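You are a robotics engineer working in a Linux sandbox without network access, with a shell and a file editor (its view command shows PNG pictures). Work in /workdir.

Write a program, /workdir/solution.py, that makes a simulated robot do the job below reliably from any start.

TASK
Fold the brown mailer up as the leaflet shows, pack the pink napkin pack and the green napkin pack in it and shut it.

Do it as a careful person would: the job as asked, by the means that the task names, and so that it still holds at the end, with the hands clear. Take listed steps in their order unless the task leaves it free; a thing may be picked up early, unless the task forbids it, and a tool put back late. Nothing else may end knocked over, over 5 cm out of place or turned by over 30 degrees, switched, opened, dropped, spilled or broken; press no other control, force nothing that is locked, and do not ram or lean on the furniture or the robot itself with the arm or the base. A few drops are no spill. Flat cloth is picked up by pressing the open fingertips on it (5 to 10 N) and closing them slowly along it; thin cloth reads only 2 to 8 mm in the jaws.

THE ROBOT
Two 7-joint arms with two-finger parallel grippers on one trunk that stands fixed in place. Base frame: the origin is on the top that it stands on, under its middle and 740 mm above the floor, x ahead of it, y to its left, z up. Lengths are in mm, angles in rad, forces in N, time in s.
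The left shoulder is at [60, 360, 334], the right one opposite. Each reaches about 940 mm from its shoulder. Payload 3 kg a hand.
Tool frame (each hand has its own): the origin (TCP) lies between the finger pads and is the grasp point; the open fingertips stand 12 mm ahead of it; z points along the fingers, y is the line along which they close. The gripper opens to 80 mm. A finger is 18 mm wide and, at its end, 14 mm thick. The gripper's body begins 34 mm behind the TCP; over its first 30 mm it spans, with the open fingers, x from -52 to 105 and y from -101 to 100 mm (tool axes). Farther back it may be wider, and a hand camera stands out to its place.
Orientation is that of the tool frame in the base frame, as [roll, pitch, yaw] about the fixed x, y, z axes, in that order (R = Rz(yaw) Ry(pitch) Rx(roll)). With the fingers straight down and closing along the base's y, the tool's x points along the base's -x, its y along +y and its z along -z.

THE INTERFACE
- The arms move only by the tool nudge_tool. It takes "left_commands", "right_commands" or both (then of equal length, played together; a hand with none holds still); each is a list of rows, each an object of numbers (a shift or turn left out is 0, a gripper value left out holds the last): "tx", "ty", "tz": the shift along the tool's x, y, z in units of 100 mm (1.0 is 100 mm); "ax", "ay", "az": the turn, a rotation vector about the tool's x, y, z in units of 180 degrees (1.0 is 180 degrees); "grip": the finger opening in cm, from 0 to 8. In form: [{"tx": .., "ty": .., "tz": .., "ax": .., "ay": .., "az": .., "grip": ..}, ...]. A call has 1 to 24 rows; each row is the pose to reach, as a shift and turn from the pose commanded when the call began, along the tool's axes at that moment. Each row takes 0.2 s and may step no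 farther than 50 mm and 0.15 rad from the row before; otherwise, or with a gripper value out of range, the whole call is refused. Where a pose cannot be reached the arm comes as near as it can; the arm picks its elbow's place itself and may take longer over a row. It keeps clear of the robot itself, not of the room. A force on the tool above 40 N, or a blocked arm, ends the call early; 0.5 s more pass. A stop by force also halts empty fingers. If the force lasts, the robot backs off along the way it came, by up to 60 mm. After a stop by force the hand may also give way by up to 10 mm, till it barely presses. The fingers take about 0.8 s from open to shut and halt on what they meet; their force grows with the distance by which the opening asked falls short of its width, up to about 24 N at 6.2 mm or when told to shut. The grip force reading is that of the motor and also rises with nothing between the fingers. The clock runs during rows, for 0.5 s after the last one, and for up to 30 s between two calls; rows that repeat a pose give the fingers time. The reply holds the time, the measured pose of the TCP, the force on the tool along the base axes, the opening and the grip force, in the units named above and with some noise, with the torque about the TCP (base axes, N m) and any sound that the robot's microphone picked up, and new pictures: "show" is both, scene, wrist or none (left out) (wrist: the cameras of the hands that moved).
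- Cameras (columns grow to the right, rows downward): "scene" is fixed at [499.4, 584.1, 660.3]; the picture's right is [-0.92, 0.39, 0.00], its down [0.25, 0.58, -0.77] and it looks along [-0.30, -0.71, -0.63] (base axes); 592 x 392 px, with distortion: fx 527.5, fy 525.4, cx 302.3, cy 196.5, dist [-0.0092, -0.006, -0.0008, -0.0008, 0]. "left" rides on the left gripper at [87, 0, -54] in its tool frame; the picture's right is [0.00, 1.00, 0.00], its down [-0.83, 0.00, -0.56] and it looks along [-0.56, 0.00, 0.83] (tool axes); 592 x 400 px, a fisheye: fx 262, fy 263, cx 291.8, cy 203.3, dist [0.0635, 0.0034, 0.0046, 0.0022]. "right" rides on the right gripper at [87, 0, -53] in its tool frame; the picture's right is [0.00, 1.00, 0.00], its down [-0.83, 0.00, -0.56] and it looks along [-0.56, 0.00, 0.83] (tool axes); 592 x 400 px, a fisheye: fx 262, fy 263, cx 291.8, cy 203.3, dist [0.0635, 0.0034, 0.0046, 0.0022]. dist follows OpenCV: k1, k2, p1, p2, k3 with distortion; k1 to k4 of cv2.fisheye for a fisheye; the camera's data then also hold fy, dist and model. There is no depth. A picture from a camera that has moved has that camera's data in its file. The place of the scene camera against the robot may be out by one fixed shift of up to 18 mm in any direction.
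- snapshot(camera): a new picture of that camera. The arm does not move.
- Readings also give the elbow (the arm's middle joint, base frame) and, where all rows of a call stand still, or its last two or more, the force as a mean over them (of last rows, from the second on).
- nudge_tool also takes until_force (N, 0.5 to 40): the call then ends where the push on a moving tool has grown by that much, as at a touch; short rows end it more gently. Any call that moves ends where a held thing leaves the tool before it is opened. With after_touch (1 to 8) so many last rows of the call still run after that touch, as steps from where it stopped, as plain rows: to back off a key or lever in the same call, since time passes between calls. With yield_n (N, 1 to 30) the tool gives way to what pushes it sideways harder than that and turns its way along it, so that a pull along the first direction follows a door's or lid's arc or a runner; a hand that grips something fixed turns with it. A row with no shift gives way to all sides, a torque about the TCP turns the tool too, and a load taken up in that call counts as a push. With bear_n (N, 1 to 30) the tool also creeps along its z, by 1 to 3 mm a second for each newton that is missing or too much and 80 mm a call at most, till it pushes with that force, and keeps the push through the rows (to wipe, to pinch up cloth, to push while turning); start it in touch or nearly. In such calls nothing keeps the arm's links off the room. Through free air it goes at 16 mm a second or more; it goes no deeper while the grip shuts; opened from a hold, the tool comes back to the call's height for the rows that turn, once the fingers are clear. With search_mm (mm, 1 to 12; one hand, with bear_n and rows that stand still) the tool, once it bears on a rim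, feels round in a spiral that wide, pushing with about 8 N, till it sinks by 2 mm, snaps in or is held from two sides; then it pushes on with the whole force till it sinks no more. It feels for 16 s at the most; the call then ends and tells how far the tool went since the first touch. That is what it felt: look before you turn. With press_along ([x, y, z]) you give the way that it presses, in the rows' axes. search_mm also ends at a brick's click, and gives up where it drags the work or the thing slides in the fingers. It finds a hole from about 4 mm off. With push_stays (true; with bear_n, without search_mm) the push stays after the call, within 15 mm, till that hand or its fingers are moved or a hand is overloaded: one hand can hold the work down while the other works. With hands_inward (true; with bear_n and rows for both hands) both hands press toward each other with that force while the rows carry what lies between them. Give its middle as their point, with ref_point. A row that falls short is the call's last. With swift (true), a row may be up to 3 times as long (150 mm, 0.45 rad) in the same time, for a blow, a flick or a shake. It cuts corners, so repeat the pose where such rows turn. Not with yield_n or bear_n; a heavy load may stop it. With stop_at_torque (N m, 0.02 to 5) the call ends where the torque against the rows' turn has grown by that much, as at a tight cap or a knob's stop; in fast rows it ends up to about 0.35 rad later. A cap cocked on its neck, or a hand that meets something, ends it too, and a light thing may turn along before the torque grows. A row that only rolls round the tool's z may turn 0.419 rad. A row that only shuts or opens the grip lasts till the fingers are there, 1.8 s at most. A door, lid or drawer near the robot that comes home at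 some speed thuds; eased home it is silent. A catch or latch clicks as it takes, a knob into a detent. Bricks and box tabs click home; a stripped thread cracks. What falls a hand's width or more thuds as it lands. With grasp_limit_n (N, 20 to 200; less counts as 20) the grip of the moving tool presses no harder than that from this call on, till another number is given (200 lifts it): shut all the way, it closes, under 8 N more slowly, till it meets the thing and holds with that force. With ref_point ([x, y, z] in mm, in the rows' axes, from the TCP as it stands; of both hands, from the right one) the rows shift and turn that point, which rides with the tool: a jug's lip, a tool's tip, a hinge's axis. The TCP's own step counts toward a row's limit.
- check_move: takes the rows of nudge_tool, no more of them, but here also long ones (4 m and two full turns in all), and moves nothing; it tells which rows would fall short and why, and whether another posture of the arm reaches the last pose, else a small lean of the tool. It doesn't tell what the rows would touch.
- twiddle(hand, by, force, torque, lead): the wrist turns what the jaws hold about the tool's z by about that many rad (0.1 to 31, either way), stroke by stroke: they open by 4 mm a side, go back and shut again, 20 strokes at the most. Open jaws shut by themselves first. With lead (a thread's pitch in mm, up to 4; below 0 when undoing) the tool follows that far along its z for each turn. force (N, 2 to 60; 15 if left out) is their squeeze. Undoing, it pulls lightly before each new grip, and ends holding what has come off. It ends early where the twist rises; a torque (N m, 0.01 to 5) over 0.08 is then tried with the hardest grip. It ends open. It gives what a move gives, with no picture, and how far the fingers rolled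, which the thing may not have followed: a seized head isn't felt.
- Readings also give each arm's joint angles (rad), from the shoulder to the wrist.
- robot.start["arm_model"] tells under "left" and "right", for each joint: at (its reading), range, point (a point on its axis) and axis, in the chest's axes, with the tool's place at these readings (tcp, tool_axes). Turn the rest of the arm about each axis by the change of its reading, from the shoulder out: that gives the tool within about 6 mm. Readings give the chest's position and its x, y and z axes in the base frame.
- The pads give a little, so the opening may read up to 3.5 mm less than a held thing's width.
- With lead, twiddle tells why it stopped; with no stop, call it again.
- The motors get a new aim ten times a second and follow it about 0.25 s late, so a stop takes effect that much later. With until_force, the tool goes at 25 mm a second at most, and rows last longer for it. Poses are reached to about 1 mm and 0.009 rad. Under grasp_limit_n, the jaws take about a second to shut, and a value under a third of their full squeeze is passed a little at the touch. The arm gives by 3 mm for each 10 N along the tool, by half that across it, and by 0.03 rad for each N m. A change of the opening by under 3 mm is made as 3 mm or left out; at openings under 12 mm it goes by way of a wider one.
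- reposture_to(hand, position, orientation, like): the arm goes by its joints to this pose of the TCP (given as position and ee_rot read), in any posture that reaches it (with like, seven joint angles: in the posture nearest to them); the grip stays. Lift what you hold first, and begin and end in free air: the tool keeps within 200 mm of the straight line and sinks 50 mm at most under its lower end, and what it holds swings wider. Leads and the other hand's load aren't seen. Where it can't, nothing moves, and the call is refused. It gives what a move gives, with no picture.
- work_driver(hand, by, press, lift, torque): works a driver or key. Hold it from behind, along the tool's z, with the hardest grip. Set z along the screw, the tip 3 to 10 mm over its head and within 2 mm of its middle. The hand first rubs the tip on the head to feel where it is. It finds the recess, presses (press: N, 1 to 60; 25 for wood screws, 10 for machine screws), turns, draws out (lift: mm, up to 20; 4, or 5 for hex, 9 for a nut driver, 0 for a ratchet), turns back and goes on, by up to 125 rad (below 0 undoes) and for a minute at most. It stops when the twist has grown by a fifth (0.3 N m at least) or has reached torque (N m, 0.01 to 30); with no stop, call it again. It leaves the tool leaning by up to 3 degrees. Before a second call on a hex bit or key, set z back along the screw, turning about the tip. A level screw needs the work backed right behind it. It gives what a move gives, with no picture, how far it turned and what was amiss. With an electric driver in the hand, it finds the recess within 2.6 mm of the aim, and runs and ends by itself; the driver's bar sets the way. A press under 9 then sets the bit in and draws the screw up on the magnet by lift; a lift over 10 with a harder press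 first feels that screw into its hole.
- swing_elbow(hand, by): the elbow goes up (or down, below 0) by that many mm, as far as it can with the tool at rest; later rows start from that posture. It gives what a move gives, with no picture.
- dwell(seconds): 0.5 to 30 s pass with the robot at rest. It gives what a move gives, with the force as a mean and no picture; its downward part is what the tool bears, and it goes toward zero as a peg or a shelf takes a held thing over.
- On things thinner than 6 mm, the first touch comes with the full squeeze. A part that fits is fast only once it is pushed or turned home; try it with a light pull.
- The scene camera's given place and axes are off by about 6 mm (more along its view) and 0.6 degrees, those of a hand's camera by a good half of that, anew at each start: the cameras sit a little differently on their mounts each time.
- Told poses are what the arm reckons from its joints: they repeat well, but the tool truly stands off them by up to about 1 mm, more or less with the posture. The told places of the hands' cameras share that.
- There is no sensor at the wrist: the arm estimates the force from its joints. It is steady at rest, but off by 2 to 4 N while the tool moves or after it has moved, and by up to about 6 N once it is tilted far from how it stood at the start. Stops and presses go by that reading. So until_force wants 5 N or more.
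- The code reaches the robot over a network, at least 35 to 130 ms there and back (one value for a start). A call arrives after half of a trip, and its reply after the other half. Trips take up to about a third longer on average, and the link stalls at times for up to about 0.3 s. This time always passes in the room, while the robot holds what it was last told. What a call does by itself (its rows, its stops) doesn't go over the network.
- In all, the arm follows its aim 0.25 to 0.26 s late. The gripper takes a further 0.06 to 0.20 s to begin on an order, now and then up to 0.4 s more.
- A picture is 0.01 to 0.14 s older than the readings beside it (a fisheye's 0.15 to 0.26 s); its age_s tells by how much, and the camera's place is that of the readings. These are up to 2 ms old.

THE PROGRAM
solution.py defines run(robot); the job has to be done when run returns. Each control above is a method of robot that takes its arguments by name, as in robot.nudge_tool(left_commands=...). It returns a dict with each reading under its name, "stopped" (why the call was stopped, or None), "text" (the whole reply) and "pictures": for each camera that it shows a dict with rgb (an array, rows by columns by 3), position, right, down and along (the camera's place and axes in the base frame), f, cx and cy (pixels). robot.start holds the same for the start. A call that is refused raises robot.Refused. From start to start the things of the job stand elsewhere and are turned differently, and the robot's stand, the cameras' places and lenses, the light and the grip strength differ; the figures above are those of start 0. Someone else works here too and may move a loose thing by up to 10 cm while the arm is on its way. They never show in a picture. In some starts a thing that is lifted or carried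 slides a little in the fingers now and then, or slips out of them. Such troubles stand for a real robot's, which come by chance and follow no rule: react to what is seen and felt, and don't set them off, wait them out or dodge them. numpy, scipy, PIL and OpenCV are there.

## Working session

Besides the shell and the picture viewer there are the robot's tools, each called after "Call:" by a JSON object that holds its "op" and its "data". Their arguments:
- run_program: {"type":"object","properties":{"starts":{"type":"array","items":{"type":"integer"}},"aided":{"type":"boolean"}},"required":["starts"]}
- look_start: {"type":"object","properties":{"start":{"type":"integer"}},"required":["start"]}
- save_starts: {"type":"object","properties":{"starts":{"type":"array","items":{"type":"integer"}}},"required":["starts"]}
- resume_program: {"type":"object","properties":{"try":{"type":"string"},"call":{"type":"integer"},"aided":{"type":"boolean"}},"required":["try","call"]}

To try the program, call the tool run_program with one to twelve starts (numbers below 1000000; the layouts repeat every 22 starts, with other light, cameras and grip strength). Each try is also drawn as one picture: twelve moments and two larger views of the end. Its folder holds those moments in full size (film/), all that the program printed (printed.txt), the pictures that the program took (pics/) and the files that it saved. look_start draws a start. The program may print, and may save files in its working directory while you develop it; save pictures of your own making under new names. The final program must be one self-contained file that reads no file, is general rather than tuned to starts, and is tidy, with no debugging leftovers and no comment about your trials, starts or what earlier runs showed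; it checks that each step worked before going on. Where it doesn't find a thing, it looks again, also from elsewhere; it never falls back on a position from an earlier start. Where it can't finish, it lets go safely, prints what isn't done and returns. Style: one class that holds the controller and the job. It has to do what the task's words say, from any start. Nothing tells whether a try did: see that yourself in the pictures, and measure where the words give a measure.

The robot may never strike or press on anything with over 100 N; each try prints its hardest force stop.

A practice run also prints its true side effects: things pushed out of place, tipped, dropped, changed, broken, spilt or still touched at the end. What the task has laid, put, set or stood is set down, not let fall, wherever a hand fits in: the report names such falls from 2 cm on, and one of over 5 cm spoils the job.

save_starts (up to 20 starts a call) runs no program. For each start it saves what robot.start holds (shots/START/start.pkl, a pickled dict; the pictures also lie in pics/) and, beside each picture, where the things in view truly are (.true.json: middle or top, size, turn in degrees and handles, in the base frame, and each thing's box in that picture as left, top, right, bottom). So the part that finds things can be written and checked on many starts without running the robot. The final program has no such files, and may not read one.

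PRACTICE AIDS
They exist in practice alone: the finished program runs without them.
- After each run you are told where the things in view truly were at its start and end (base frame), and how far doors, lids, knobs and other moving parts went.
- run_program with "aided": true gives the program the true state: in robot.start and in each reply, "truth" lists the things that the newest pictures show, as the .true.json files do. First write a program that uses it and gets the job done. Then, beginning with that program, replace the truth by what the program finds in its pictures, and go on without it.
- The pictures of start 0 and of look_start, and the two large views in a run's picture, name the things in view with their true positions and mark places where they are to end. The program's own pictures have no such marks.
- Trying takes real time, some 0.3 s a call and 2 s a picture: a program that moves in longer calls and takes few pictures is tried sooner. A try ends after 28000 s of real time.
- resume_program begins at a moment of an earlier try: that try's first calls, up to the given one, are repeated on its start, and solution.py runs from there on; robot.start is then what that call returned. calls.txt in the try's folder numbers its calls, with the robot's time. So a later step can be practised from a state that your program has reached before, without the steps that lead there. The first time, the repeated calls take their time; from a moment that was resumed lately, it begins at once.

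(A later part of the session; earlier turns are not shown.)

```bash
cd /workdir/dev; cat parts/4_see.py
```

```text
    # ---------------------------------------------------------------- seeing

    def shoot(self, hand):
        self.wait(0.5)
        return self.develop(hand, self.call("snapshot", camera=hand)["pictures"][hand])

    def develop(self, hand, picture):
        """A picture with its camera's pose and with the kind of each pixel, told by its colour."""
        frame = np.eye(4)
        frame[:3] = np.column_stack([picture[key] for key in ("right", "down", "along", "position")])
        rgb = picture["rgb"].astype(np.float32)
        shot = {**picture, "hand": hand, "frame": frame, "rgb": rgb}
        smooth = cv2.GaussianBlur(rgb, (0, 0), 0.8) + 2
        tint = np.log(smooth[..., [0, 2]] / smooth[..., [1]])
        if hand not in self.table_tints:
            near = self.sample(tint, self.project(shot, grid(range(0, 280, 10), range(-700, 701, 10), [0])))
            blueness = near[:, 1] - near[:, 0]
            self.table_tints[hand] = np.median(near[blueness > np.percentile(blueness, 90) - 0.1], 0)
        tint -= self.table_tints[hand]
        shot["kind"] = np.argmin([np.linalg.norm(tint - own, axis=-1) for own in TINTS], 0).astype(np.uint8) + 1
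        shot["kind"][smooth.max(-1) < 30] = UNSEEN
        return shot

    def project(self, shot, points, mount=None):
        """The pixels at which a hand's fisheye camera shows points (..., 3)."""
        frame = shot["frame"] @ (self.mounts[shot["hand"]] if mount is None else mount)
        local = (points - frame[:3, 3]) @ frame[:3, :3]
        off = np.hypot(local[..., 0], local[..., 1]) + 1e-9
        angle = np.arctan2(off, local[..., 2])
        scale = angle * np.polyval([*shot["dist"][3::-1], 1], angle ** 2) / off
        return local[..., :2] * scale[..., None] * (shot["f"], shot["fy"]) + (shot["cx"], shot["cy"])

    @staticmethod
    def sample(image, pixels):
        """An image's values at pixels (..., 2): blended if they are floats, and 0 outside of it."""
        order = int(image.dtype.kind == "f")
        layers = [map_coordinates(layer, np.moveaxis(pixels[..., ::-1], -1, 0), order=order)
                  for layer in np.moveaxis(np.atleast_3d(image), -1, 0)]
        return np.stack(layers, -1) if image.ndim == 3 else layers[0]

    @staticmethod
    def rings(outline, thickness):
        """Points round the lower and the upper face of a flat thing."""
        corners = np.array([*outline, outline[0]], float)
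        way = np.append(0, np.linalg.norm(np.diff(corners, axis=0), axis=1).cumsum())
        steps = np.sort(np.append(way[:-1], np.linspace(0, way[-1], 65 - len(way))[:-1] + 1))
        ring = [np.interp(steps, way, values) for values in corners.T]
        return np.array([np.column_stack([*ring, np.full(len(steps), z)]) for z in (0, thickness)])

    def mailer_rings(self, place, angles):
        frames = self.panel_frames(angles)
        return carry(lying(place) @ np.array([[frames[name]] for name in PANELS]), self.blank_rings)

    @staticmethod
    def silhouette(shot, rings):
        """The pixels that flat things (n, 2 faces, k, 2) cover."""
        mask = np.zeros(shot["kind"].shape, np.uint8)
        for faces in np.round(np.clip(rings, -2000, 2000) * 16).astype(np.int32):
            for face in (*faces, np.vstack([faces[0, :1], faces[1]])):
                cv2.fillPoly(mask, [face], 1, shift=4)
        return mask

    def edge_matches(self, shot, rings, kinds, reach):
        """Which points of the rings lie on the silhouette's edge, where it is seen, and its normals."""
        inner, outer = kinds
        along = np.roll(rings, -1, -2) - np.roll(rings, 1, -2)
        normals = unit(along[..., ::-1] * (1, -1) + 1e-9)
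        normals *= np.sign((normals * (rings - rings.mean(-2, keepdims=True))).sum((-1, -2), keepdims=True))
        points, normals = rings.reshape(-1, 2), normals.reshape(-1, 2)
        mask = self.silhouette(shot, rings)
        index = np.flatnonzero(self.sample(mask, points + 1.3 * normals) + self.sample(mask, points + 4 * normals) == 0)
        steps = np.arange(-reach - 2, reach + 2.1, 0.5)
        kind = self.sample(shot["kind"], points[index, None] + steps[:, None] * normals[index, None])
        edges = np.isin(kind[:, :-8], inner) & np.isin(kind[:, 8:], outer)
        nearest = np.where(edges, np.abs(steps[4:-4]), 99).argmin(1)
        edges &= np.abs(np.arange(edges.shape[1]) - nearest[:, None]) < 8
        seen = edges.sum(1) > 1
        index, edges = index[seen], edges[seen]
        points, normals = points[index], normals[index]
        points = points + normals * (edges @ steps[4:-4] / edges.sum(1))[:, None]
        colours = self.sample(shot["rgb"], points[:, None] + np.linspace(-2, 2, 9)[:, None] * normals[:, None])
        change = colours[:, :1] - colours[:, -1:]
        change -= change.mean(-1, keepdims=True)
        share = ((colours - colours[:, -1:]) * change).sum(-1) / ((change ** 2).sum(-1) + 1e-6)
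        return index, points + normals * (np.clip(share, 0, 1).sum(1, keepdims=True) / 2 - 2.25), normals

    def fit(self, shots, kinds, drawn, guess, spread, reaches=(12, 6, 3)):
        """The values, near guess, for which the silhouette drawn(values, shot) meets the edges seen."""
        def misfit(values):
            errors = [((drawn(values, shot).reshape(-1, 2)[index] - points) * normals).sum(-1) + FRINGE
                      for shot, (index, points, normals) in zip(shots, matches)]
            return np.concatenate([*errors, 2 * (values - guess) / spread])

        values = guess = np.array(guess, float)
        for reach in reaches:
            matches = [self.edge_matches(shot, drawn(values, shot), kinds, reach) for shot in shots]
            values = least_squares(misfit, values, loss="cauchy", f_scale=reach / 4, x_scale=spread, max_nfev=6).x
        self.debug = (matches, misfit(values), values)
        return values

    def mismatch(self, shot, rings, kinds):
        """The share of a silhouette in which the picture belies it."""
        mask = self.silhouette(shot, self.project(shot, rings))
        inner, outer = (np.isin(shot["kind"], kind) for kind in kinds)
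        blobs = cv2.connectedComponents(inner.astype(np.uint8))[1]
        inner &= np.isin(blobs, blobs[inner & (mask > 0)])
        disc = np.ones((5, 5), np.uint8)
        wrong = (outer & (cv2.erode(mask, disc) > 0)) | (inner & (cv2.dilate(mask, disc) == 0))
        return (wrong.sum() + 1) / (inner[mask > 0].sum() + 1)

    def search_mailer(self, shots, middle, angles):
        """The place near middle at which the mailer's silhouette covers the card seen best."""
        def best_of(places):
            at = carry(lying(places), points)
            return places[np.argmax(sum(self.sample(image, self.project(shot, at)).sum(1)
                                        for image, shot in zip(worth, shots)))]

        points = np.vstack(list(self.outlines(angles, 70).values()))
        worth = [cv2.blur(cv2.dilate((shot["kind"] == BROWN) - np.isin(shot["kind"], ROOM).astype(np.float32),
                                     np.ones((7, 7))), (9, 9)) for shot in shots]
        wide, narrow = range(-260, 261, 20), range(-15, 16, 5)
        places = [best_of(best_of(grid(wide, wide, [yaw]) + (*middle, 0)) + grid(narrow, narrow, (-4, 0, 4)))
                  for yaw in range(-180, 180, 12)]
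        return min(places, key=lambda place: sum(
            self.mismatch(shot, self.mailer_rings(place, angles), (BROWN, ROOM)) for shot in shots))

    def calibrate(self, shots):
        """Find the flat blank, and how the cameras sit on the hands."""
        def mount(values, hand):
            own = values[3:].reshape(2, 6)[HANDS.index(hand)]
            return pose(own[:3], own[3:])

        flat = self.mailer_rings((0, 0, 0), self.angles)
        values = self.fit(
            shots, (BROWN, ROOM), lambda values, shot: self.project(
                shot, carry(lying(values[:3]), flat), mount(values, shot["hand"])),
            [*self.place] + [0] * 12, [50, 50, 20] + [4, 4, 4, 0.4, 0.4, 0.4] * 2, (12, 6, 3, 3))
        self.place, self.mounts = values[:3], {hand: mount(values, hand) for hand in HANDS}

    def map_table(self, shots):
        """Find the table's edges, and what else stands on it."""
        def seen_as(*kinds):
            return np.isin(views, kinds).any(0)

        def opened(mask, size):
            return cv2.morphologyEx(mask.astype(np.uint8), cv2.MORPH_OPEN, np.ones((size // CELL | 1,) * 2, np.uint8))

        views = np.array([self.sample(shot["kind"], self.project(shot, MAP)) for shot in shots])
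        count, blobs, stats, _ = cv2.connectedComponentsWithStats(opened(seen_as(TABLE) & ~seen_as(FLOOR), 14))
        top = np.isin(blobs, [blob for blob in range(1, count) if stats[blob, cv2.CC_STAT_AREA] * CELL ** 2 > 12000])
        if not top.any():
            raise Setback("the table is not to be seen")
        corners = cv2.boxPoints(cv2.minAreaRect(MAP[top][:, :2].astype(np.float32))).astype(float)
        normals = unit(corners + np.roll(corners, 1, 0) - 2 * corners.mean(0))
        self.table = np.column_stack([normals, (normals * corners).sum(1)])
        flat = carry(np.linalg.inv(lying(self.place)), MAP)[..., :2]
        blank = np.zeros((600, 600), np.uint8)
        for *_, outline in PANELS.values():
            cv2.fillPoly(blank, [np.int32(outline) + 300], 1)
        known = seen_as(TABLE, PINK, GREEN) | (self.sample(blank, flat + 300) > 0)
        known |= (self.box_gap(MAP[:, :, None], 0, POST + ARM_FEET) < 15) | (self.on_table(MAP) < 0)
        unknown = opened(~known, 70)
        self.clutter = CELL * (cv2.distanceTransform(1 - unknown, cv2.DIST_L2, 5).clip(0, 999)
                               - cv2.distanceTransform(unknown, cv2.DIST_L2, 5))

    def match_mailer(self, shots):
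        """Fit the mailer's place and folds to pictures; gives how badly they match."""
        def badness(place, angles):
            return np.mean([self.mismatch(shot, self.mailer_rings(place, angles), (BROWN, ROOM)) for shot in shots])

        def refined(place, angles):
            names = [name for name in PANELS if abs(angles[name]) > 3 or name in moved]
            values = self.fit(shots, (BROWN, ROOM), lambda values, shot: self.project(shot, self.mailer_rings(
                values[:3], {**angles, **dict(zip(names, values[3:]))})),
                [*place] + [angles[name] for name in names], [30, 30, 10] + [8 if name in moved else 2 for name in names])
            place, angles = values[:3], {**angles, **dict(zip(names, values[3:]))}
            return badness(place, angles), place, angles

        def refolded(place, angles, names=None):
            for name in names or moved * 2:
                angles = min(({**angles, name: angle} for angle in (angles[name], *range(0, 100, 12))),
                             key=lambda trial: badness(place, trial) + abs(trial[name] - self.angles[name]) / 3e4)
            return refined(place, angles)

        moved = [name for name in PANELS if abs(self.angles[name] - self.seen_angles[name]) > 0.01]
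        found = [refined(self.place, self.angles)]
        if found[0][0] > GOOD_MATCH:
            found.append(refolded(*found[0][1:]))
        for angles in [self.angles] + [self.seen_angles] * bool(moved):
            if min(entry[0] for entry in found) > GOOD_MATCH:
                found.append(refined(self.search_mailer(shots, self.place[:2], angles), angles))
                found.append(refolded(*found[-1][1:]))
        best = min(found, key=lambda entry: entry[0])
        if best[0] > GOOD_MATCH:
            other = refolded(*best[1:], [name for name in list(PANELS)[1:] if name.split()[0] not in self.locked or "wing" in name])
            return other if other[0] < 0.7 * best[0] else best
        return best

    def pack_rings(self, frame):
        return carry(frame, self.rings(grid((-1, 1), (-1, 1))[[0, 1, 3, 2]] * PACK[:2] / 2, PACK[2]))[None]

    def match_pack(self, shots, colour):
        """The place of a pack that lies flat in the pictures, or None."""
        kind = PINK + COLOURS.index(colour)
        cells = MAP[::2, ::2] + (0, 0, 12)
        found = []
        for shot in shots:
            mask = (self.sample(shot["kind"], self.project(shot, cells)) == kind) & (self.on_table(cells) > -30)
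            mask = cv2.morphologyEx(mask.astype(np.uint8), cv2.MORPH_CLOSE, np.ones((5, 5), np.uint8))
            for contour in cv2.findContours(mask, cv2.RETR_EXTERNAL, cv2.CHAIN_APPROX_SIMPLE)[0]:
                middle, size, yaw = cv2.minAreaRect(cells[contour[:, 0, 1], contour[:, 0, 0], :2].astype(np.float32))
                odd = np.abs(np.sort(size)[::-1] - PACK[:2]).sum()
                if odd < 45:
                    found.append((odd, [*middle, yaw + 90 * (size[0] < size[1])], shot))
        if not found:
            return None
        _, place, shot = min(found, key=lambda entry: entry[0])
        return self.fit([shot], ((kind, WHITE), (*ROOM, BROWN)), lambda values, shot: self.project(
            shot, self.pack_rings(lying(values))), place, (10, 10, 10), (8, 4, 3))

    def match_load(self, hand, held):
        """How the pack sits in the hand; held is how it was taken."""
        def slid(values):
            return pose((values[0], 0, 0), (0, values[1], 0)) @ held

        shot = self.shoot(hand)
        kinds = (PINK + COLOURS.index(self.carried), WHITE), (*ROOM, BROWN)
        tcp = self.measured(hand)
        guess = min(grid(range(-18, 19, 6), range(-12, 37, 8)), key=lambda values: np.abs(values).sum() / 2e3
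                    + self.mismatch(shot, self.pack_rings(tcp @ slid(values)), (kinds[0][0], kinds[1])))
        return slid(self.fit([shot], kinds, lambda values, shot: self.project(
            shot, self.pack_rings(tcp @ slid(values))), guess, (5, 5)))

    # ---------------------------------------------------------------- looking

    def view(self, target, bearings, tilt, away, frame=EYE, hands=HANDS):
        """A picture of a point, from the first of these bearings that an arm reaches with ease."""
        ways = [self.view_stroke(target, bearing, tilt, away) for bearing in bearings]
        return self.shoot(self.alone(ways, frame, hands)[0])

    def tour(self, *stops):
        """Pictures of the whole table from both hands; each stop is written for the right hand."""
        return [self.view((x, y * sign), [bearing * sign + turn for turn in (0, -20, 20)], tilt, away, hands=[hand])
                for hand, sign in SIDES.items() for (x, y), bearing, tilt, away in stops]

    def survey(self):
        for hand in HANDS:
            self.rise(hand, max(0, TALLEST + 72 - self.aim[hand][2, 3]))
        self.rest(*HANDS)
        for _ in range(3):
            shots = self.tour(*OVERVIEWS, ((190, 0), -50, 30, 520), ((190, 0), 50, 30, 520))
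            close = shots[1:4] + shots[5:]
            self.place = self.search_mailer(close[1::2], (150, 0), self.angles)
            self.calibrate(close)
            rings = self.mailer_rings(self.place, self.angles)
            if max(self.mismatch(shot, rings, (BROWN, ROOM)) for shot in close) < FAIR_MATCH:
                break
        else:
            raise Setback("the flat mailer is not to be seen")
        self.map_table(shots)
        for colour in COLOURS:
            self.packs[colour] = self.match_pack(shots, colour)
            if self.packs[colour] is None:
                del self.packs[colour]
                self.find_pack(colour)

    def find_mailer(self):
        """Look where the mailer lies now, and how far its creases have folded."""
        frame, shots = lying(self.place), []
        target, tilt = ((0, 30), 30) if self.angles["back wall"] > 10 else ((0, 60), 20)
        for turn in (0, -50, 50):
            shots.append(self.view(target, np.add((-90, -70, -110, -50, -130, -20, -160), turn), tilt, 470, frame))
            if self.angles["tuck"] > 10:
                shots.append(self.view((0, 10), (-10, -170, 20, 160, -35, -145), 45, 480, frame))
            badness, place, angles = self.match_mailer(shots)
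            if badness < (FAIR_MATCH if turn else GOOD_MATCH):
                self.place, self.angles, self.seen_angles = place, angles, dict(angles)
                return
            shots = shots[-2:]
        raise Setback("the mailer does not look as it should")

    def find_pack(self, colour, near=None):
        """Look for a pack near a point first, then all over the table, and note where it lies."""
        looks = [lambda: self.tour(*OVERVIEWS), lambda: self.tour(((190, -300), 20, 25, 500), ((190, 0), 0, 25, 500))]
        if near is not None:
            looks.insert(0, lambda: [self.view(near, range(-180, 180, 45), 15, 400)])
        for look in looks:
            try:
                place = self.match_pack(look(), colour)
            except Setback:
                continue
            if place is not None:
                return self.note_pack(colour, place)
        raise Setback(f"the {colour} pack is not to be seen")

    def note_pack(self, colour, place):
        own = carry(np.linalg.inv(lying(self.place)), np.array([(*place[:2], 0)]))[0, :2]
        self.packs.pop(colour, None)
        if len(self.locked) == 2 and (np.abs(own) < (75, 45)).all():
            self.packed[colour] = own
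        else:
            self.packs[colour] = place

    def glance(self, hand):
        """Make sure that the mailer still lies where it was seen."""
        shot = self.shoot(hand)
        rings = self.mailer_rings((0, 0, 0), self.angles)
        place = self.fit([shot], (BROWN, ROOM), lambda values, shot: self.project(shot, carry(lying(values), rings)),
                         self.place, (8, 8, 3), (24, 12, 6))
        before, after = (self.mismatch(shot, carry(lying(at), rings), (BROWN, ROOM)) for at in (self.place, place))
        self.debug = (place, before, after)
        moved = before > 3 * FAIR_MATCH or (before > after + GOOD_MATCH and effort(place, self.place) > 8)
        if moved and not (self.doubted is not None and effort(self.doubted, self.place) < 5):
            self.doubted = self.place
            raise Setback("the mailer is not where it was")
```

```bash
cd /workdir/dev; cat parts/5_strokes.py
```

```text
    # ---------------------------------------------------------------- strokes

    @staticmethod
    def view_stroke(target, bearing, tilt, away):
        """Look at a point from so far away, from that bearing and so far off the vertical."""
        toward, (cos, sin) = cos_sin(bearing), cos_sin(tilt)
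        aim = tipped((0, 0, 0), tilt - 26, toward)
        lens = np.array([*(target + away * sin * np.array(toward)), away * cos])
        return [[(pose(lens - carry(aim, LENS[None])[0]) @ aim, 80)]]

    @staticmethod
    def drag_stroke(start, way, camera):
        """Draw the flat blank along by two fingertips that lean the way they go."""
        down = [(tipped((*start, 4), 20 * camera, camera * unit(way)), 60)]
        end = shifted(down, *way)
        return [shifted(down, z=90), shifted(down, z=8), down, end, shifted(end, z=90)]

    @staticmethod
    def wall_stroke(hinge, out, length, angles, camera):
        """Get a pad under a wall where it juts over the table's edge, and push the wall up."""
        def behind(angle):
            lean = np.interp(angle, (30, 90), (45, 26))
            cos, sin = cos_sin(angle)
            down_cos, down_sin = cos_sin(max(angle, 90 - lean))
            depth = np.interp(angle, (0, 60), (14, 12 + length / 20))
            corner = hinge + np.multiply(out, length * cos - depth * down_cos + 1.5 * sin)
            return jaws((*corner, 1.5 + length * sin - depth * down_sin - 1.5 * cos), lean, out, camera, 27), 54

        under, *push = [behind(angle) for angle in np.arange(angles[1], angles[0] - 1, -6)[::-1]]
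        back = [behind(angle) for angle in np.linspace(angles[1], SET * angles[1] - 8, 6)[1:]]
        aside = np.multiply(out, 40)
        return [shifted([under], *aside, 90), shifted([under], *aside) + [under], push, back + shifted(back, *aside, 55)]

    @staticmethod
    def overfold_stroke(camera):
        """Push the lid over and press the back wall on, against its ears, so that it rests upright."""
        def behind(angle, radius, lean=26):
            cos, sin = cos_sin(angle)
            return jaws((0, 59 + radius * cos + 1.5 * sin, 1.5 + radius * sin - 1.5 * cos), lean, (0, 1), camera, -14), 0

        arc = [behind(angle, 205) for angle in range(56, 137, 10)] + [behind(134, 48, 18)]
        press = [behind(angle, 48, 18) for angle in range(137, 159, 3)]
        return [shifted(arc[:1], z=60), arc[:1], arc + press, press[::-3] + arc[::-1] + shifted(arc[:1], z=60)]

    @staticmethod
    def press_stroke(x, y, camera):
        """Press the blank on the table with the open fingertips."""
        down = [(tipped((x, y, -4), 0, camera), 80)]
        return [shifted(down, z=100), shifted(down, z=15), shifted(down, z=8), down]

    @staticmethod
    def wall_hold(x, lean, camera=-1):
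        """Take the front wall from above."""
        hold = [(tipped((x, -59, 27 + lean / 3), -camera * lean, (camera, 0)), 0)]
        down = shifted(hold, y=-21, z=42, gap=72) + shifted(hold, y=-21, gap=72)
        return [shifted(hold, y=-40, z=75, gap=72), down, shifted(hold, y=-8, gap=34) + shifted(hold, gap=18) + hold, shifted(hold, z=-4)]

    @staticmethod
    def front_ear_stroke():
        def behind(angle):
            cos, sin = cos_sin(angle)
            off = 1.5 + 14 * abs(sin) + 8.75 * abs(cos)
            return tipped((94.8 + 36 * cos + off * sin, -59 + 36 * sin - off * cos, 32), 0, (0, -1)), 0

        start, back = [behind(-22)], [behind(angle) for angle in (130, 110, 90, 62)]
        return [shifted(start, z=55), start, [behind(angle) for angle in range(0, 151, 15)], back + shifted(back, z=55)]

    @staticmethod
    def swing_stroke(hinge, height, widest, lean, gap):
        """Fold a flap at the side of the lid or the back wall forward, turning the hand with it."""
        def behind(angle, radius=39):
            cos, sin = cos_sin(angle)
            turned_cos, turned_sin = cos_sin(np.clip(angle, 0, 90))
            out, back = np.array([turned_cos, -turned_sin, 0]), np.array([turned_sin, turned_cos, 0])
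            touch = np.array([hinge + radius * cos + 1.5 * sin, 62 - radius * sin + 1.5 * cos, height])
            corner = 8 * np.clip((angle - 90) / 15, 0, 1)
            return tipped(touch + (14 + gap / 2) * back + corner * out, np.interp(angle, (45, 90), (27, lean)), out[:2]), gap

        start, back = shifted([behind(-25)], y=13), [behind(angle) for angle in (125, 105, 85, 62)]
        return [shifted(start, x=25, z=45), start, [behind(angle) for angle in np.linspace(-25, widest, 13)],
                back + shifted(back, x=20, y=-20, z=50)]

    @staticmethod
    def roll_stroke(bent, y=-2):
        """Raise the side flap, fold it over the ears and pinch its tabs into their slots.

        A flap that is bent already is raised by one finger while the other one comes down on it.
        """
        def finger(x, z, lean, gap=0):
            """The outer corner of the leading finger."""
            return jaws((x, y, z), lean, (1, 0), 1, -14 - gap / 2), gap

        def flap(angle, lean):
            cos, sin = cos_sin(angle)
            radius = max(116 - angle / 5, 106)
            return finger(98.2 + radius * cos, 1.3 + radius * sin, lean)

        def over(angle, radius, lean, gap):
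            cos, sin = cos_sin(angle)
            return finger(95 + radius * cos + 1.5 * sin, 63 + radius * sin - 1.5 * cos, lean, gap)

        def pinch(gap, lean, z, ask=None):
            """The outer pad lies on the outer wall; below z = 18 the palm presses on the wall top."""
            point = (99.9 + 18 * max(0, -cos_sin(lean)[1]), y, z)
            return jaws(point, lean, (1, 0), 1, gap / 2), gap if ask is None else ask

        under = [flap(22, 30)]
        lift = [flap(angle, lean) for angle, lean in ((30, 30), (40, 30), (50, 28), (60, 24), (70, 18), (80, 12), (90, 6))]
        fold = [over(*step) for step in ((105, 42, 0, 0), (120, 42, 0, 0), (135, 42, 0, 0), (150, 48, 0, 20),
                                         (165, 48, 0, 45), (178, 48, 0, 70))]
        down = [(jaws((x, y, z), 0, (1, 0), 1), gap) for x, z, gap in ((92, 45, 70), (92, 32, 70), (94.7, 26, 50))]
        if bent:
            under, lift, fold, down = ([(jaws((x, y, z), lean, (1, 0), 1, gap / 2), gap) for x, z, lean, gap in leg] for leg in (
                [(185, 30, 38, 56)], [(140, 34, 38, 56), (112, 43, 38, 56)], [(100, 45, 38, 56), (100, 42, 20, 48)],
                [(100, 36, 0, 44), (100, 26, 0, 38)]))
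        squeeze = [pinch(gap, lean, 24) for gap, lean in ((30, -8), (23, -8), (18, 0))]
        flatten = [pinch(18, 0, 11)] * 10 + [pinch(18, 0, 16.5)]
        seat = [pinch(9.5, 0, 16.5, 7)] * 7 + [pinch(9.5, 0, 10, 7)] * 24
        lock = flatten + seat + [pinch(12, 0, 10)] * 6 + [pinch(16, 0, 10)] * 8
        loose = [pinch(16, 0, 22), (pinch(16, 0, 24)[0], 44)]
        return [shifted(under, x=25, z=60), shifted(under, x=25) + under, lift, fold, down, squeeze, lock, loose,
                shifted(loose, z=70)]

    @staticmethod
    def lid_point(lid, tuck=0, reach=0):
        """The middle of the card so far past the tuck's crease, as y and z."""
        (lid_cos, lid_sin), (cos, sin) = cos_sin(lid), cos_sin(lid + tuck)
        return np.array([59 - LID * lid_sin - reach * sin, 60.2 + LID * lid_cos + reach * cos])

    def kink_stroke(self, camera):
        """Take the tuck between the pads and bend it forward."""
        def held(lid, tuck, gap=0):
            return jaws((50, *self.lid_point(lid, tuck, 24)), lid + tuck, (0, -1), camera), gap

        lid = self.angles["lid"]
        start = [held(lid, -lid, 60)]
        kink = [held(-16 * share, 48 * share) for share in (0.25, 0.5, 0.75, 1)]
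        back = [held(4, 26), held(1, 27, 50)]
        return [shifted(start, z=60), start, shifted(start, gap=20) + shifted(start, gap=0), kink,
                back + shifted(back, y=-20, z=60)]

    def tuck_stroke(self, camera):
        """Fold the kinked tuck under the palm."""
        def palmed(lid, tuck, short=0):
            """The tuck's edge lies on the palm, well ahead of its middle."""
            ahead = np.interp(tuck, (30, 70), (14, 30))
            aim = jaws((0, *self.lid_point(lid, tuck, TUCK)), max(0, lid + tuck - 90), (0, -1), camera, ahead)
            return aim @ pose((0, 0, 46 - short)), 80

        lid, tuck = self.angles["lid"], self.angles["tuck"]
        start = [palmed(lid, tuck, 8)]
        fold = [palmed(np.interp(angle, (tuck, 55), (lid, 9)), angle) for angle in np.linspace(tuck, 116, 9)]
        back = [palmed(7, 88), palmed(4, 66)]
        return [shifted(start, z=60), start, fold, back + shifted(back, z=70)]

    def lid_stroke(self, camera):
        """Pinch tuck and lid together, carry them round till the tuck is in, and press the lid down."""
        def on_tuck(lid, tuck, reach, gap, lean=0):
            touch = self.lid_point(lid, tuck, reach) + 1.5 * np.array(cos_sin(lid + tuck))
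            return jaws((0, *touch), lean, (0, -1), camera, gap / 2), gap

        def on_lid(lid, back, gap, lean=0):
            touch = self.lid_point(lid) + back * np.array(cos_sin(lid - 90)) + 1.5 * np.array(cos_sin(lid))
            return jaws((0, *touch), lean, (0, -1), camera, -gap / 2), gap

        def pinched(lid, lean, tuck=128, reach=33):
            """The pose and the gap, and how far from the crease the rear fingertip lies on the lid."""
            (lid_cos, lid_sin), (cos, sin) = cos_sin(lid - lean), cos_sin(lid + tuck - lean)
            back = (-reach * cos - 1.5 * (sin - lid_sin)) / lid_cos
            aim, gap = on_lid(lid, back, reach * sin + back * lid_sin + 1.5 * (lid_cos - cos), lean)
            return (aim, gap - 2), back

        lid, tuck = self.angles["lid"], self.angles["tuck"]
        start = [on_tuck(lid, tuck, 30, 70)]
        mount = [on_tuck(2, 88, 33, 60), on_tuck(3, 105, 33, 44), on_tuck(5, 118, 33, 33), pinched(8, 0)[0]]
        ride = [pinched(lid, np.clip(lid - 30, 0, 34))[0] for lid in range(12, 73, 3)]
        back = pinched(72, 34)[1]
        loose = [on_lid(73, back, gap, lean) for gap, lean in zip(np.linspace(ride[-1][1] + 4, 70, 12), np.linspace(31, 0, 12))]
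        shut = [on_lid(lid, back, 70) for lid in range(75, 93, 2)]
        return [shifted(start, z=50), start, mount, ride, loose, shut, shifted(shut, z=80)]

    @staticmethod
    def pick_stroke(end, lean, offset, skew):
        """Take a pack by its long sides, so far off its middle; a skewed pack turns into line."""
        down = [(tipped((offset * end, 0, 4 + abs(lean) / 7), lean, np.multiply(end, cos_sin(skew))), 80)]
        return [shifted(down, z=90), shifted(down, z=24), down]

    @staticmethod
    def stow_stroke(x, rear=74.5, low=4, height=21):
        """Bring a pack that reaches so far behind and below the fingertips in along the back wall."""
        down = [(tipped((x, 57.5 - rear, height), 0, (0, -1)), PINCH)]
        over = shifted(down, z=67 + low - height)
        snug = shifted(down, y=8)
        loose = shifted(snug, y=-1, gap=60)
        return [shifted(over, y=-40, z=45), shifted(over, y=-20) + over, down, snug, loose,
                shifted(loose, z=50) + shifted(loose, y=-40, z=95)]
```

```bash
cd /workdir/dev; head -c 28000 parts/6_job.py
```

```text
    # ---------------------------------------------------------------- placing the mailer

    def places(self, step, turns):
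        """Places all over the table, and how far each is from where the mailer lies."""
        places = grid(range(-40, 700, step), range(-600, 601, step * 4 // 3), turns) + (0, 0, self.place[2])
        places = np.vstack([self.place, places[self.on_table(places) > 10]])
        return places, effort(places, self.place)

    def haul_holds(self):
        return [(hand, self.wall_hold(x, 0, camera)) for hand in HANDS for x in (-42, 42) for camera in (-1, 1)]

    def handiness(self, places):
        """The clearance with which a hand can take hold of the front wall at these places."""
        frames = lying(places)[:, None]
        return np.max([self.solo_sweep(hand, frames @ [hold[0][0][0], hold[2][-1][0]], frames)[0]
                       for hand, hold in self.haul_holds()], (0, 2))

    def jinxed(self, places):
        """How often the present step has failed near these places."""
        return sum(effort(places, place) < 45 for place in self.failures)

    def stations(self, tasks, turns):
        """Clearances, places and tasks, best first: roomy for the arms, and near to where the mailer lies."""
        checks = ((1500, lambda task, places: self.room(places) + 10),
                  (300, lambda task, places: self.plan(lying(places), self.sketch(task))[0]),
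                  (40, lambda task, places: self.plan(lying(places), task)[0]),
                  (10, lambda task, places: self.handiness(places) + 5))
        places, way = self.places(15, turns)
        cost = (way + self.remoteness(places)) / 100 + 5 * (way > 0) + 14 * self.jinxed(places)
        gaps = np.minimum([self.jut(lying(places), task) for task in tasks], AMPLE)
        passed = np.zeros(gaps.shape, int)
        passed[:, 0] = 2
        haste = 1.0  # the longer the search, the more it favours what is nearly checked
        while gaps.max() > 0:
            haste += 0.06
            score = np.where(gaps > 0, gaps - cost + haste * passed, -999)
            which, index = np.unravel_index(score.argmax(), score.shape)
            if passed[which, index] == len(checks):
                yield gaps[which, index], places[index], tasks[which]
                gaps[which, effort(places, places[index]) < 35] = 0
                continue
            count, check = checks[passed[which, index]]
            chunk = np.flatnonzero((passed[which] == passed[which, index]) & (gaps[which] > 0))
            chunk = chunk[np.argsort(-score[which, chunk])[:count]]
            gaps[which, chunk] = np.minimum(gaps[which, chunk], check(tasks[which], places[chunk]))
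            passed[which, chunk] += 1

    def haul_plan(self, start, goal):
        """The best way to slide the mailer from start to goal by its front wall, with one grip."""
        share = np.linspace(0, 1, 17)[:, None]
        routes = []
        turn = wrap(goal[2] - start[2])
        for swing in {turn, turn - 360 * np.sign(turn) * (abs(turn) > 110)}:
            straight = start + share * np.append(goal[:2] - start[:2], swing)
            routes += [straight + np.sin(np.pi * share) ** 0.7 * (*bow, 0)
                       for bow in grid((0, -50, 50, 110, 170), (0, -90, 90, -180, 180))]
        routes = np.array(routes)
        room = self.room(routes)
        room = (room - np.minimum(room[:, [0, -1]].min(1, keepdims=True) - 15, 0)).min(1) + 5
        length = np.linalg.norm(np.diff(routes, axis=1), axis=-1).sum(1)
        keep = np.argsort(length / 60 - np.minimum(room, AMPLE))[:16]
        keep = keep[room[keep] > 0]
        frames, best = lying(routes[keep]), (-999,)
        for hand, hold in self.haul_holds() * bool(len(keep)):
            above, held = hold[0][0][0], hold[2][-1][0]
            paths = np.concatenate([frames[:, :1] @ above, frames @ held, frames[:, -1:] @ above], 1)
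            least, first, _ = self.solo_sweep(hand, paths, frames[:, [0, *range(len(share)), -1]])
            gap = np.minimum(least, np.minimum(room[keep, None], AMPLE) + AMPLE / 2)
            score = gap - length[keep, None] / 60 - np.abs(SWIVELS)
            route, swivel = np.unravel_index(score.argmax(), score.shape)
            if gap[route, swivel] > 0 and score[route, swivel] > best[0]:
                best = (score[route, swivel], hand, hold, first[route, swivel], routes[keep[route]])
        return best[1:]

    def hauls(self, goal):
        """One haul that brings the mailer to goal, or two; none if there is no such way."""
        direct = self.haul_plan(self.place, goal)
        if direct:
            return [direct]
        places, way = self.places(45, range(-180, 180, 45))
        places = places[np.argsort(np.maximum(way, effort(places, goal)) + self.remoteness(places) / 2)[:300]]
        places = places[self.room(places) > AMPLE / 2][:60]
        for midway in places[self.handiness(places) > AMPLE][:20:2] if len(places) else ():
            first = self.haul_plan(self.place, midway)
            second = first and self.haul_plan(midway, goal)
            if second:
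                return [first, second]
        return []

    def check_wall(self, hand):
        self.grip(hand, 0)
        if not 0.6 < self.opening(hand) < 12:
            raise Setback("the card is not between the fingers")

    def take_hold(self, hand, hold, joints):
        above, down, close = hold[:3]
        self.travel(hand, joints)
        self.glance(hand)
        self.move(hand, above + down, step=25)
        self.holds[hand] = hold
        self.move(hand, close, step=2)
        if close[-1][1] == 0:
            self.check_wall(hand)

    def leave_hold(self, hand):
        above, down, close = self.holds.pop(hand)[:3]
        self.move(hand, shifted(close, z=1, gap=close[0][1]) + close[:1] + down[1:], step=3)
        self.move(hand, down[:1] + above, step=20)

    def haul(self, goal):
        """Slide the mailer to goal by its front wall, if there is a way."""
        hauls = self.hauls(goal)
        for hand, hold, joints, route in hauls:
            self.rest(OTHER[hand])
            self.take_hold(hand, hold, joints)
            held = hold[2][-1][0]
            try:
                self.move(hand, [(frame @ held, 0) for frame in lying(route)], step=16, turn=4.5, frame=EYE)
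            finally:
                frame = self.aim[hand] @ np.linalg.inv(held)
                self.place = np.append(frame[:2, 3], np.degrees(np.arctan2(frame[1, 0], frame[0, 0])))
            self.leave_hold(hand)
        return bool(hauls)

    def drag(self, shift):
        """Slide the flat blank by about this shift; the fingertips slip for up to half of their way.

        They judder, and may be stopped, where an arm stretches out on its way, so the other arm is preferred.
        """
        frame, length = lying(self.place), np.linalg.norm(shift)
        way = frame[:2, :2].T @ unit(shift) * min(1.5 * length + 5, 140)
        starts = grid((0, -40, 40), (0, 50, 110), [0]) - (*0.3 * way, 0)
        starts = starts[self.on_table(carry(frame, starts + (*way, 0))) > 25]
        hands = [hand for hand in HANDS if unit(self.place[:2] - SHOULDER[:2] * (1, SIDES[hand])) @ unit(shift) < 0.6]
        hand, (above, near, down, end, _) = self.alone(
            [self.drag_stroke(start[:2], way, camera) for start in starts for camera in (-1, 1)], hands=hands or HANDS)
        self.glance(hand)
        self.move(hand, above + near, step=25)
        self.move(hand, down, step=1.5)
        eased = (self.measured(hand) - self.aim[hand])[2, 3] - 1.5
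        self.place = self.place + (*(0.6 * frame[:2, :2] @ way), 0)
        with suppress(Setback):
            self.move(hand, shifted(down, z=eased) + shifted(end, z=eased), step=8)
        self.rise(hand, 90)
        return True

    def choices(self, place, task):
        """The choices for a task at a place, or None if an arm would not get there."""
        (hold, joints), *works = choices = self.plan(lying(place)[None], task)[1]
        other = self.home_posture()
        if hold:
            if not self.open_way(OTHER[task.hand], joints, other, place):
                return None
            other = self.follow(OTHER[task.hand], joints, lying(place) @ hold[-1][-1][0], 8)[0]
        return choices if self.open_way(task.hand, works[0][1], other, place) else None

    def prepare(self, tasks):
        """Bring the mailer to where one of the tasks can be done; gives that task and the choices for it."""
        flat, wanted = self.angles["front wall"] < 68, AMPLE / 2
        for moves in range(12 if flat else 4):
            gap, task = max(((self.plan(lying(self.place)[None], task)[0][0], task) for task in tasks),
                            key=lambda plan: plan[0])
            here = [(gap, self.place, task)] * bool(gap > wanted and (moves or not self.jinxed(self.place)))
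            stations = itertools.chain(here, self.stations(tasks, [0] if flat else range(-180, 180, 15)))
            for gap, place, task in itertools.islice(stations, 8):
                wanted, choices = min(AMPLE / 2, gap / 3), self.choices(place, task)
                if choices and np.array_equal(place, self.place):
                    self.station = place
                    return task, choices
                if choices and (self.drag((place - self.place)[:2]) if flat else self.haul(place)):
                    break
            else:
                break
            self.find_mailer()
        raise Setback("there is no place where the arms can do the next step")

    @contextmanager
    def steadied(self, tasks):
        """While one hand holds the mailer, gives the other hand, its side, and its strokes with their postures."""
        task, ((hold, joints), *_) = self.prepare(tasks)
        holder = OTHER[task.hand]
        self.rest(task.hand)
        self.take_hold(holder, hold, joints)
        self.move(holder, hold[3], step=1)
        gap, (_, *works) = self.plan(lying(self.place)[None], Task(task.hand, task.strokes), self.joints(holder))
        if gap[0] < -6:
            raise Setback("the holding arm is in the way")
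        yield task.hand, task.side, works
        self.rest(task.hand)
        self.leave_hold(holder)

    # ---------------------------------------------------------------- folding

    def alone(self, ways, frame=None, hands=HANDS, **angles):
        """Take the hand that suits a stroke best to its start; gives the hand and the way."""
        mailer = EYE if self.place is None else lying(self.place)
        change = EYE if frame is None else np.linalg.inv(mailer) @ frame
        ways = [[[(change @ aim, gap) for aim, gap in leg] for leg in way] for way in ways]
        now, self.angles = self.angles, {**self.angles, **angles}
        plans = [(*self.plan(mailer[None], Task(hand, [ways])), hand) for hand in hands]
        self.angles = now
        gap, choices, hand = max(plans, key=lambda plan: plan[0][0] - 5 * self.resting(plan[2]))
        if gap[0] < 0:
            raise Setback("no arm reaches the place")
        self.rest(OTHER[hand])
        self.travel(hand, choices[1][1])
        return hand, choices[1][0]

    def unfolded(self, name, least):
        """The sides on which a panel is not yet folded so far."""
        return [side for side in SIDES if self.angles[f"{side} {name}"] < least]

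    def fold(self, hand, work, angles, step):
        """Push a panel past its place and hold it there, so that it springs back to these angles."""
        (above, start, push, away), joints = work
        self.travel(hand, joints)
        self.move(hand, above + start, step=15)
        self.angles.update(angles)
        self.move(hand, push[:-3], step=step, turn=6)
        with suppress(Setback):
            self.move(hand, push[-3:], step=step, turn=6)
        self.wait(4)
        self.move(hand, away, step=18)

    def raise_front(self):
        strokes = [[self.wall_stroke((68, -59), (0, -1), 58.5, (-13, 143), -1)]]
        holds = [self.press_stroke(-95, 20, (0, camera)) for camera in (1, -1)]
        with self.steadied(self.tasks(SIDES, strokes, holds, [(68, -117, -JUT), (-95, 20, 30)])) as (hand, _, works):
            self.fold(hand, *works, {"front wall": 82}, 10)

    def raise_back(self):
        strokes = [[self.wall_stroke((-45, 59), (0, 1), 225, (-10, 140), camera) for camera in (1, -1)],
                   [self.overfold_stroke(camera) for camera in (1, -1)]]
        holds = [self.press_stroke(-195, 0, (-1, 0))]
        points = [(-45, 275, -JUT), (-195, -47, 3), (-195, 47, 3), (0, 59, 5)]
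        if self.angles["back wall"] > 60:
            strokes, points = strokes[1:], points[1:]
        with self.steadied(self.tasks(SIDES, strokes, holds, points)) as (hand, _, works):
            for work in works:
                self.fold(hand, work, {"back wall": 84, "lid": 5, "left back ear": -20, "right back ear": -20}, 10)

    def fold_ear(self):
        name, ways, holds = "front ear", [self.front_ear_stroke()], [self.wall_hold(-70, 22)]
        if not self.unfolded(name, EAR_SET):
            name, ways = "back ear", [self.swing_stroke(94.8, 28, 150, 27, gap) for gap in (80, 60)]
            holds += [self.wall_hold(-70, 0), self.wall_hold(-70, 35, 1)]
        with self.steadied(self.tasks(self.unfolded(name, EAR_SET), [ways], holds, BACKED)) as (hand, side, works):
            self.fold(hand, *works, {f"{side} {name}": 88}, 8)

    def fold_side(self):
        """Lift a side flap off the table or, if one is lifted, roll it."""
        holds = [self.wall_hold(-70, *hold) for hold in ((22, -1), (11, -1), (0, 1), (22, 1))]
        points = BACKED + [(98, -8, 5)]
        sides = [side for side in SIDES if side not in self.locked]
        bent = [side for side in sides if side in self.bent]
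        lifted = bent or [side for side in sides if side not in self.unfolded("outer wall", 28)]
        if lifted:
            with self.steadied(self.tasks(lifted, [[self.roll_stroke(bool(bent))]], holds, points)) as (hand, side, works):
                return self.roll(hand, side, *works[0])
        strokes = [[self.wall_stroke((98.2, -8), (1, 0), 121, (-8, 70), 1)]]
        with self.steadied(self.tasks(sides, strokes, holds, points + [(210, -8, -JUT)])) as (hand, side, works):
            self.fold(hand, *works, {f"{side} outer wall": 40}, 10)

    def roll(self, hand, side, stroke, joints):
        above, under, lift, fold, down, squeeze, lock, loose, away = stroke
        self.travel(hand, joints)
        self.move(hand, above + under, step=12)
        self.angles.update({f"{side} {name}": 90 for name in SIDE_PANELS if name != "wing"})
        self.angles.update({"front wall": 89, "back wall": 89})
        self.move(hand, lift, step=9)
        self.bent.add(side)
        self.move(hand, fold, step=5)
        self.move(hand, down, step=4)
        self.clicks = 0
        self.move(hand, squeeze, step=1.2, turn=2)
        for _ in range(4):
            with suppress(Setback):
                self.move(hand, lock, step=1.6)
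            if self.clicks >= 2:
                break
        if self.clicks:
            self.locked.add(side)
        self.move(hand, loose, step=5)
        self.move(hand, away, step=20)

    def fold_wing(self):
        ways = [self.swing_stroke(86, 112, 156, 10, gap) for gap in (80, 60)]
        holds = [self.wall_hold(*hold) for hold in LID_HOLDS]
        with self.steadied(self.tasks(self.unfolded("wing", WING_SET), [ways], holds, INLAND)) as (hand, side, works):
            self.fold(hand, *works, {f"{side} wing": 92}, 8)

    def kink_tuck(self):
        ways = [self.kink_stroke(camera) for camera in (1, -1)]
        holds = [self.wall_hold(*hold) for hold in LID_HOLDS]
        with self.steadied(self.tasks(SIDES, [ways], holds, INLAND)) as (hand, _, [(stroke, joints)]):
            above, down, hold, kink, away = stroke
            self.travel(hand, joints)
            self.move(hand, above + down, step=15)
            self.move(hand, hold, step=2)
            self.check_wall(hand)
            self.angles.update(tuck=22, lid=1.5)
            self.move(hand, kink, step=5, turn=3)
            self.wait(4)
            self.move(hand, away, step=5, turn=4)

    def fold_tuck(self):
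        ways = [self.tuck_stroke(camera) for camera in (1, -1)]
        hand, (above, start, fold, away) = self.alone(ways, tuck=100)
        self.glance(hand)
        self.move(hand, above + start, step=10)
        self.angles.update(tuck=62, lid=2)
        self.move(hand, fold[:4], step=3, turn=4)
        self.move(hand, fold[4:], step=4, turn=4)
        self.wait(4)
        self.move(hand, away, step=10, turn=6)

    def shut_lid(self):
        """Carry the lid round, unless it is nearly shut already, and press it home."""
        ways = [self.lid_stroke(camera) for camera in (1, -1)]
        if self.angles["lid"] > 65:
            ways = [[way[-1], way[-2][:1], [], [], [], *way[-2:]] for way in ways]
        hand, (above, start, mount, ride, loose, shut, away) = self.alone(ways, lid=90, tuck=90)
        self.glance(hand)
        self.move(hand, above + start, step=8)
        self.angles.update(lid=90, tuck=89)
        self.move(hand, mount, step=4)
        self.move(hand, ride, step=4, turn=2)
        self.move(hand, loose + shut, step=3)
        self.wait(4)
        self.shut = (self.measured(hand) - self.aim[hand])[2, 3] < 4
        self.move(hand, away, step=10)

    # ---------------------------------------------------------------- packing

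    def pick(self, hand, colour, stroke, joints):
        """Take up a pack; gives its pose in the tool's frame."""
        above, near, down = stroke
        self.rest(OTHER[hand])
        self.travel(hand, joints)
        self.move(hand, above, frame=lying(self.packs[colour]))
        planned, place = self.packs[colour], self.match_pack([self.shoot(hand)], colour)
        if place is None:
            raise Setback(f"the {colour} pack is not where it was")
        place[2] = planned[2] + wrap(2 * (place[2] - planned[2])) / 2
        self.packs[colour], frame = place, lying(place)
        if (np.abs(place - planned) > (15, 15, 12)).any():
            raise Setback(f"the {colour} pack has been moved")
        self.move(hand, above + near, step=20, frame=frame)
        self.move(hand, down, step=5, frame=frame, until_force=15)
        self.move(hand, [(down[0][0], PINCH + spare) for spare in (16, 12, 8, 4, 0, 0)], frame=frame)
        self.carried, self.grasp = colour, (hand, stroke, place, joints)
        self.check_load(hand)
        self.move(hand, shifted(down, z=90, gap=PINCH), step=15, frame=frame, laden=True)
        self.check_load(hand)
        return np.linalg.inv(down[0][0])

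    def loaded(self, hand):
        return PINCH + 1 < self.opening(hand) < PACK[1] + 11

    def check_load(self, hand):
        if not self.loaded(hand):
            raise Setback(f"the {self.carried} pack is not in the hand")

    def remoteness(self, places):
        """How far places lie from the stretch of the table where the mailer is folded."""
        return np.linalg.norm(places[..., :2] - (self.table[self.table[:, 0].argmax(), 2] - 100, 0), axis=-1)

    def parking(self, hand, colour, stroke):
        """The worth of the best free spot for a pack, the spot, and the first posture there."""
        spots = grid(range(120, 640, 20), range(-760, 761, 20), [0])
        mailer = carry(lying(self.place), np.vstack(list(self.outlines(self.angles).values()))) * (1, 1, 0)
        reach = np.linalg.norm(spots - self.as_right(hand, pose(SHOULDER))[:3, 3], axis=1)
        spots = spots[np.min([
            reach - 335, 760 - reach, self.on_table(spots) - 48, self.clutter_gap(spots[:, None], 75),
            self.box_gap(spots[:, None], 85, self.pack_boxes(colour) + ARM_FEET + POST),
            np.linalg.norm(spots[:, None] - mailer, axis=-1).min(1) - 110], 0) > 0]
        worth = np.minimum(self.remoteness(spots), 540) - np.linalg.norm(spots[:, :2] - self.packs[colour][:2], axis=1) / 20
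        for index in np.argsort(-worth)[::2]:
            places = spots[index] + grid([0], [0], range(0, 360, 30))
            (least, first, _), (again, *_) = (
                self.solo_sweep(hand, lying(places)[:, None] @ self.landmarks(way), np.tile(lying(self.place), (12, 1, 1, 1)))
                for way in (stroke, self.pick_stroke(1, *GRASPS[0])))
            inside = self.on_table(carry(lying(places), self.pack_rings(EYE)[0, 0])).min(1)
            least = np.minimum(least, np.minimum(inside + 10, np.maximum(again, np.roll(again, 6, 0)).max(1))[:, None])
            score = np.minimum(least, 1.5 * AMPLE) - 2 * np.abs(SWIVELS) - 2 * np.abs(first[..., 6] + 0.8)
            best = np.unravel_index(score.argmax(), score.shape)
            if least[best] > AMPLE:
                return worth[index], places[best[0]], first[best]
        return -999, None, None

    def park_plan(self, colour, least=-99):
        """The best way to take a pack to a spot that is worth so much at least, or None."""
        plans = [(-999, None)]
        for hand in HANDS:
            ease, stroke, joints = self.grasp_plan(hand, colour, GRASPS)
            if stroke:
                worth, *spot = self.parking(hand, colour, stroke)
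                plans += [(worth + 3 * ease, (hand, stroke, joints, spot))] * bool(worth > least)
        return max(plans, key=lambda plan: plan[0])[1]

    def aside(self, colour):
        """Whether a pack lies as far out of the mailer's way as it needs to, or as it can."""
        remoteness = self.remoteness(self.packs[colour])
        return remoteness > 440 or not self.park_plan(colour, remoteness + 40)

    def set_down(self, hand, stroke, spot, joints):
        above, near, down = stroke
        self.travel(hand, joints)
        self.check_load(hand)
        self.move(hand, shifted(above, gap=PINCH) + shifted(near, gap=PINCH), step=15, frame=lying(spot), laden=True)
        self.move(hand, shifted(down, z=1, gap=PINCH), step=5, frame=lying(spot))
        self.packs[self.carried], self.carried = spot, None
        self.move(hand, shifted(down, z=1.5) * 5, frame=lying(spot))
        self.move(hand, above, step=20, frame=lying(spot))

    def park(self, colour):
        """Lay a pack out of the mailer's way, where it is easy to take up again."""
        plan = self.park_plan(colour)
        if not plan:
            raise Setback(f"no arm can take up the {colour} pack")
        hand, stroke, joints, spot = plan
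        self.pick(hand, colour, stroke, joints)
        self.set_down(hand, stroke, *spot)
        place = self.match_pack([self.shoot(hand)], colour)
        if place is None:
            raise Setback(f"the {colour} pack does not lie where it was laid")
        self.packs[colour] = place

    def stow(self, colour):
        """Lay a pack in the mailer, beside the other one."""
        grasps = {hand: self.grasp_plan(hand, colour, GRASPS[:1]) for hand in HANDS}
        easiest = max(grasp[0] for grasp in grasps.values())
        if easiest == -999:
            return self.park(colour)
        other = next(iter(self.packed.values()), (-30, 0))
        x, height = -30 * np.sign(other[0]), 21 + 3 * (abs(other[0]) < 23)
        (hand, *_), (_, (_, joints)) = self.prepare([Task(hand, [[self.stow_stroke(x)]], (), INLAND)
                                                     for hand in HANDS if grasps[hand][0] > easiest - 12])
        held = self.pick(hand, colour, *grasps[hand][1:])
        self.travel(hand, joints)
        self.check_load(hand)
        corners = self.pack_rings(self.match_load(hand, held))
        above, over, down, snug, loose, away = self.stow_stroke(x, -corners[..., 0].min(), corners[..., 2].max() - 12, height)
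        self.glance(hand)
        self.move(hand, above + over, step=8, laden=True)
        self.move(hand, down, step=5, until_force=15)
        self.move(hand, snug, step=2)
        self.packs[colour], self.carried = self.place.copy(), None
        self.move(hand, loose * 4)
        self.move(hand, away, step=15)
        self.find_pack(colour, self.place[:2])

    # ---------------------------------------------------------------- the job

    def free(self, hand):
        """Have a hand give up what it holds and draw back."""
        if hand in self.holds:
            self.leave_hold(hand)
        elif self.carried and hand == self.grasp[0]:
            self.rise(hand, max(0, 120 - self.aim[hand][2, 3]))
            self.set_down(*self.grasp)
        elif self.aim[hand][2, 3] < 200:
            back = [(self.aim[hand] @ pose((0, 0, -1)), min(80, self.opening(hand) + 24))]
            self.move(hand, back * 4 + [(back[0][0] @ pose((0, 0, -45)), None)], step=10, frame=EYE)
            self.rise(hand, np.clip(140 - self.aim[hand][2, 3], 0, 70))

    def let_go(self):
        """Free both hands, the one that holds the mailer last, and take them to rest."""
        hands = sorted(HANDS, key=lambda hand: hand in self.holds)
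        for hand in hands:
            if self.carried and not self.loaded(self.grasp[0]):
                self.carried = None
            for _ in range(3):
                with suppress(Setback):
                    self.free(hand)
                    break
            with suppress(Setback):
                self.rest(hand)
        for demands, hand in itertools.product((DEMANDS[:3], DEMANDS), hands):
            with suppress(Setback):
                self.rest(hand, demands=demands)

    def twice(self, look, *arguments):
        """If a look fails, look again with both arms out of the way."""
        try:
            look(*arguments)
        except Setback as setback:
            print(f"Setback (looking): {setback}.")
            self.let_go()
            look(*arguments)

    def until(self, done, what, action, colour=None, attempts=4):
        """Repeat an action until the pictures show that it has worked."""
        self.failures = []
        for _ in range(attempts):
            if done():
                return
            self.station = None
            try:
                action(colour) if colour else action()
            except Setback as setback:
                print(f"Setback ({what}): {setback}.")
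                self.failures += [] if self.station is None else [self.station]
                near = min((self.aim[hand][:3, 3] for hand in HANDS), key=lambda point: point[2] + 999 * (point[2] > 335))[:2]
                self.let_go()
                if colour:
                    self.twice(self.find_pack, colour, near)
            else:
                if colour and not self.locked:
                    continue
            self.twice(self.find_mailer)
        if not done():
            raise Setback(f"{what} did not work")

    def run(self):
        def folded(name, least):
            return lambda: min(angle for panel, angle in self.angles.items() if panel.endswith(name)) > least

        self.survey()
        for colour in sorted(self.packs, key=lambda colour: -self.remoteness(self.packs[colour])):
            self.until(lambda: self.aside(colour), f"laying the {colour} pack aside", self.park, colour)
        self.until(folded("front wall", 68), "raising the front wall", self.raise_front)
        self.until(folded("back wall", 72), "raising the back wall", self.raise_back)
        self.until(folded("ear", EAR_SET), "folding the ears", self.fold_ear, attempts=9)
        self.until(lambda: len(self.locked) == 2, "rolling the side walls", self.fold_side, attempts=9)
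        for colour in COLOURS:
            self.until(lambda: colour in self.packed, f"packing the {colour} pack", self.stow, colour, 6)
        self.until(folded("wing", WING_SET), "folding the lid's wings", self.fold_wing, attempts=5)
        self.until(folded("tuck", 14), "creasing the tuck", self.kink_tuck)
        self.until(folded("tuck", 50), "folding the tuck", self.fold_tuck)
        self.until(lambda: self.shut and folded("lid", 85)(), "shutting the lid", se
```

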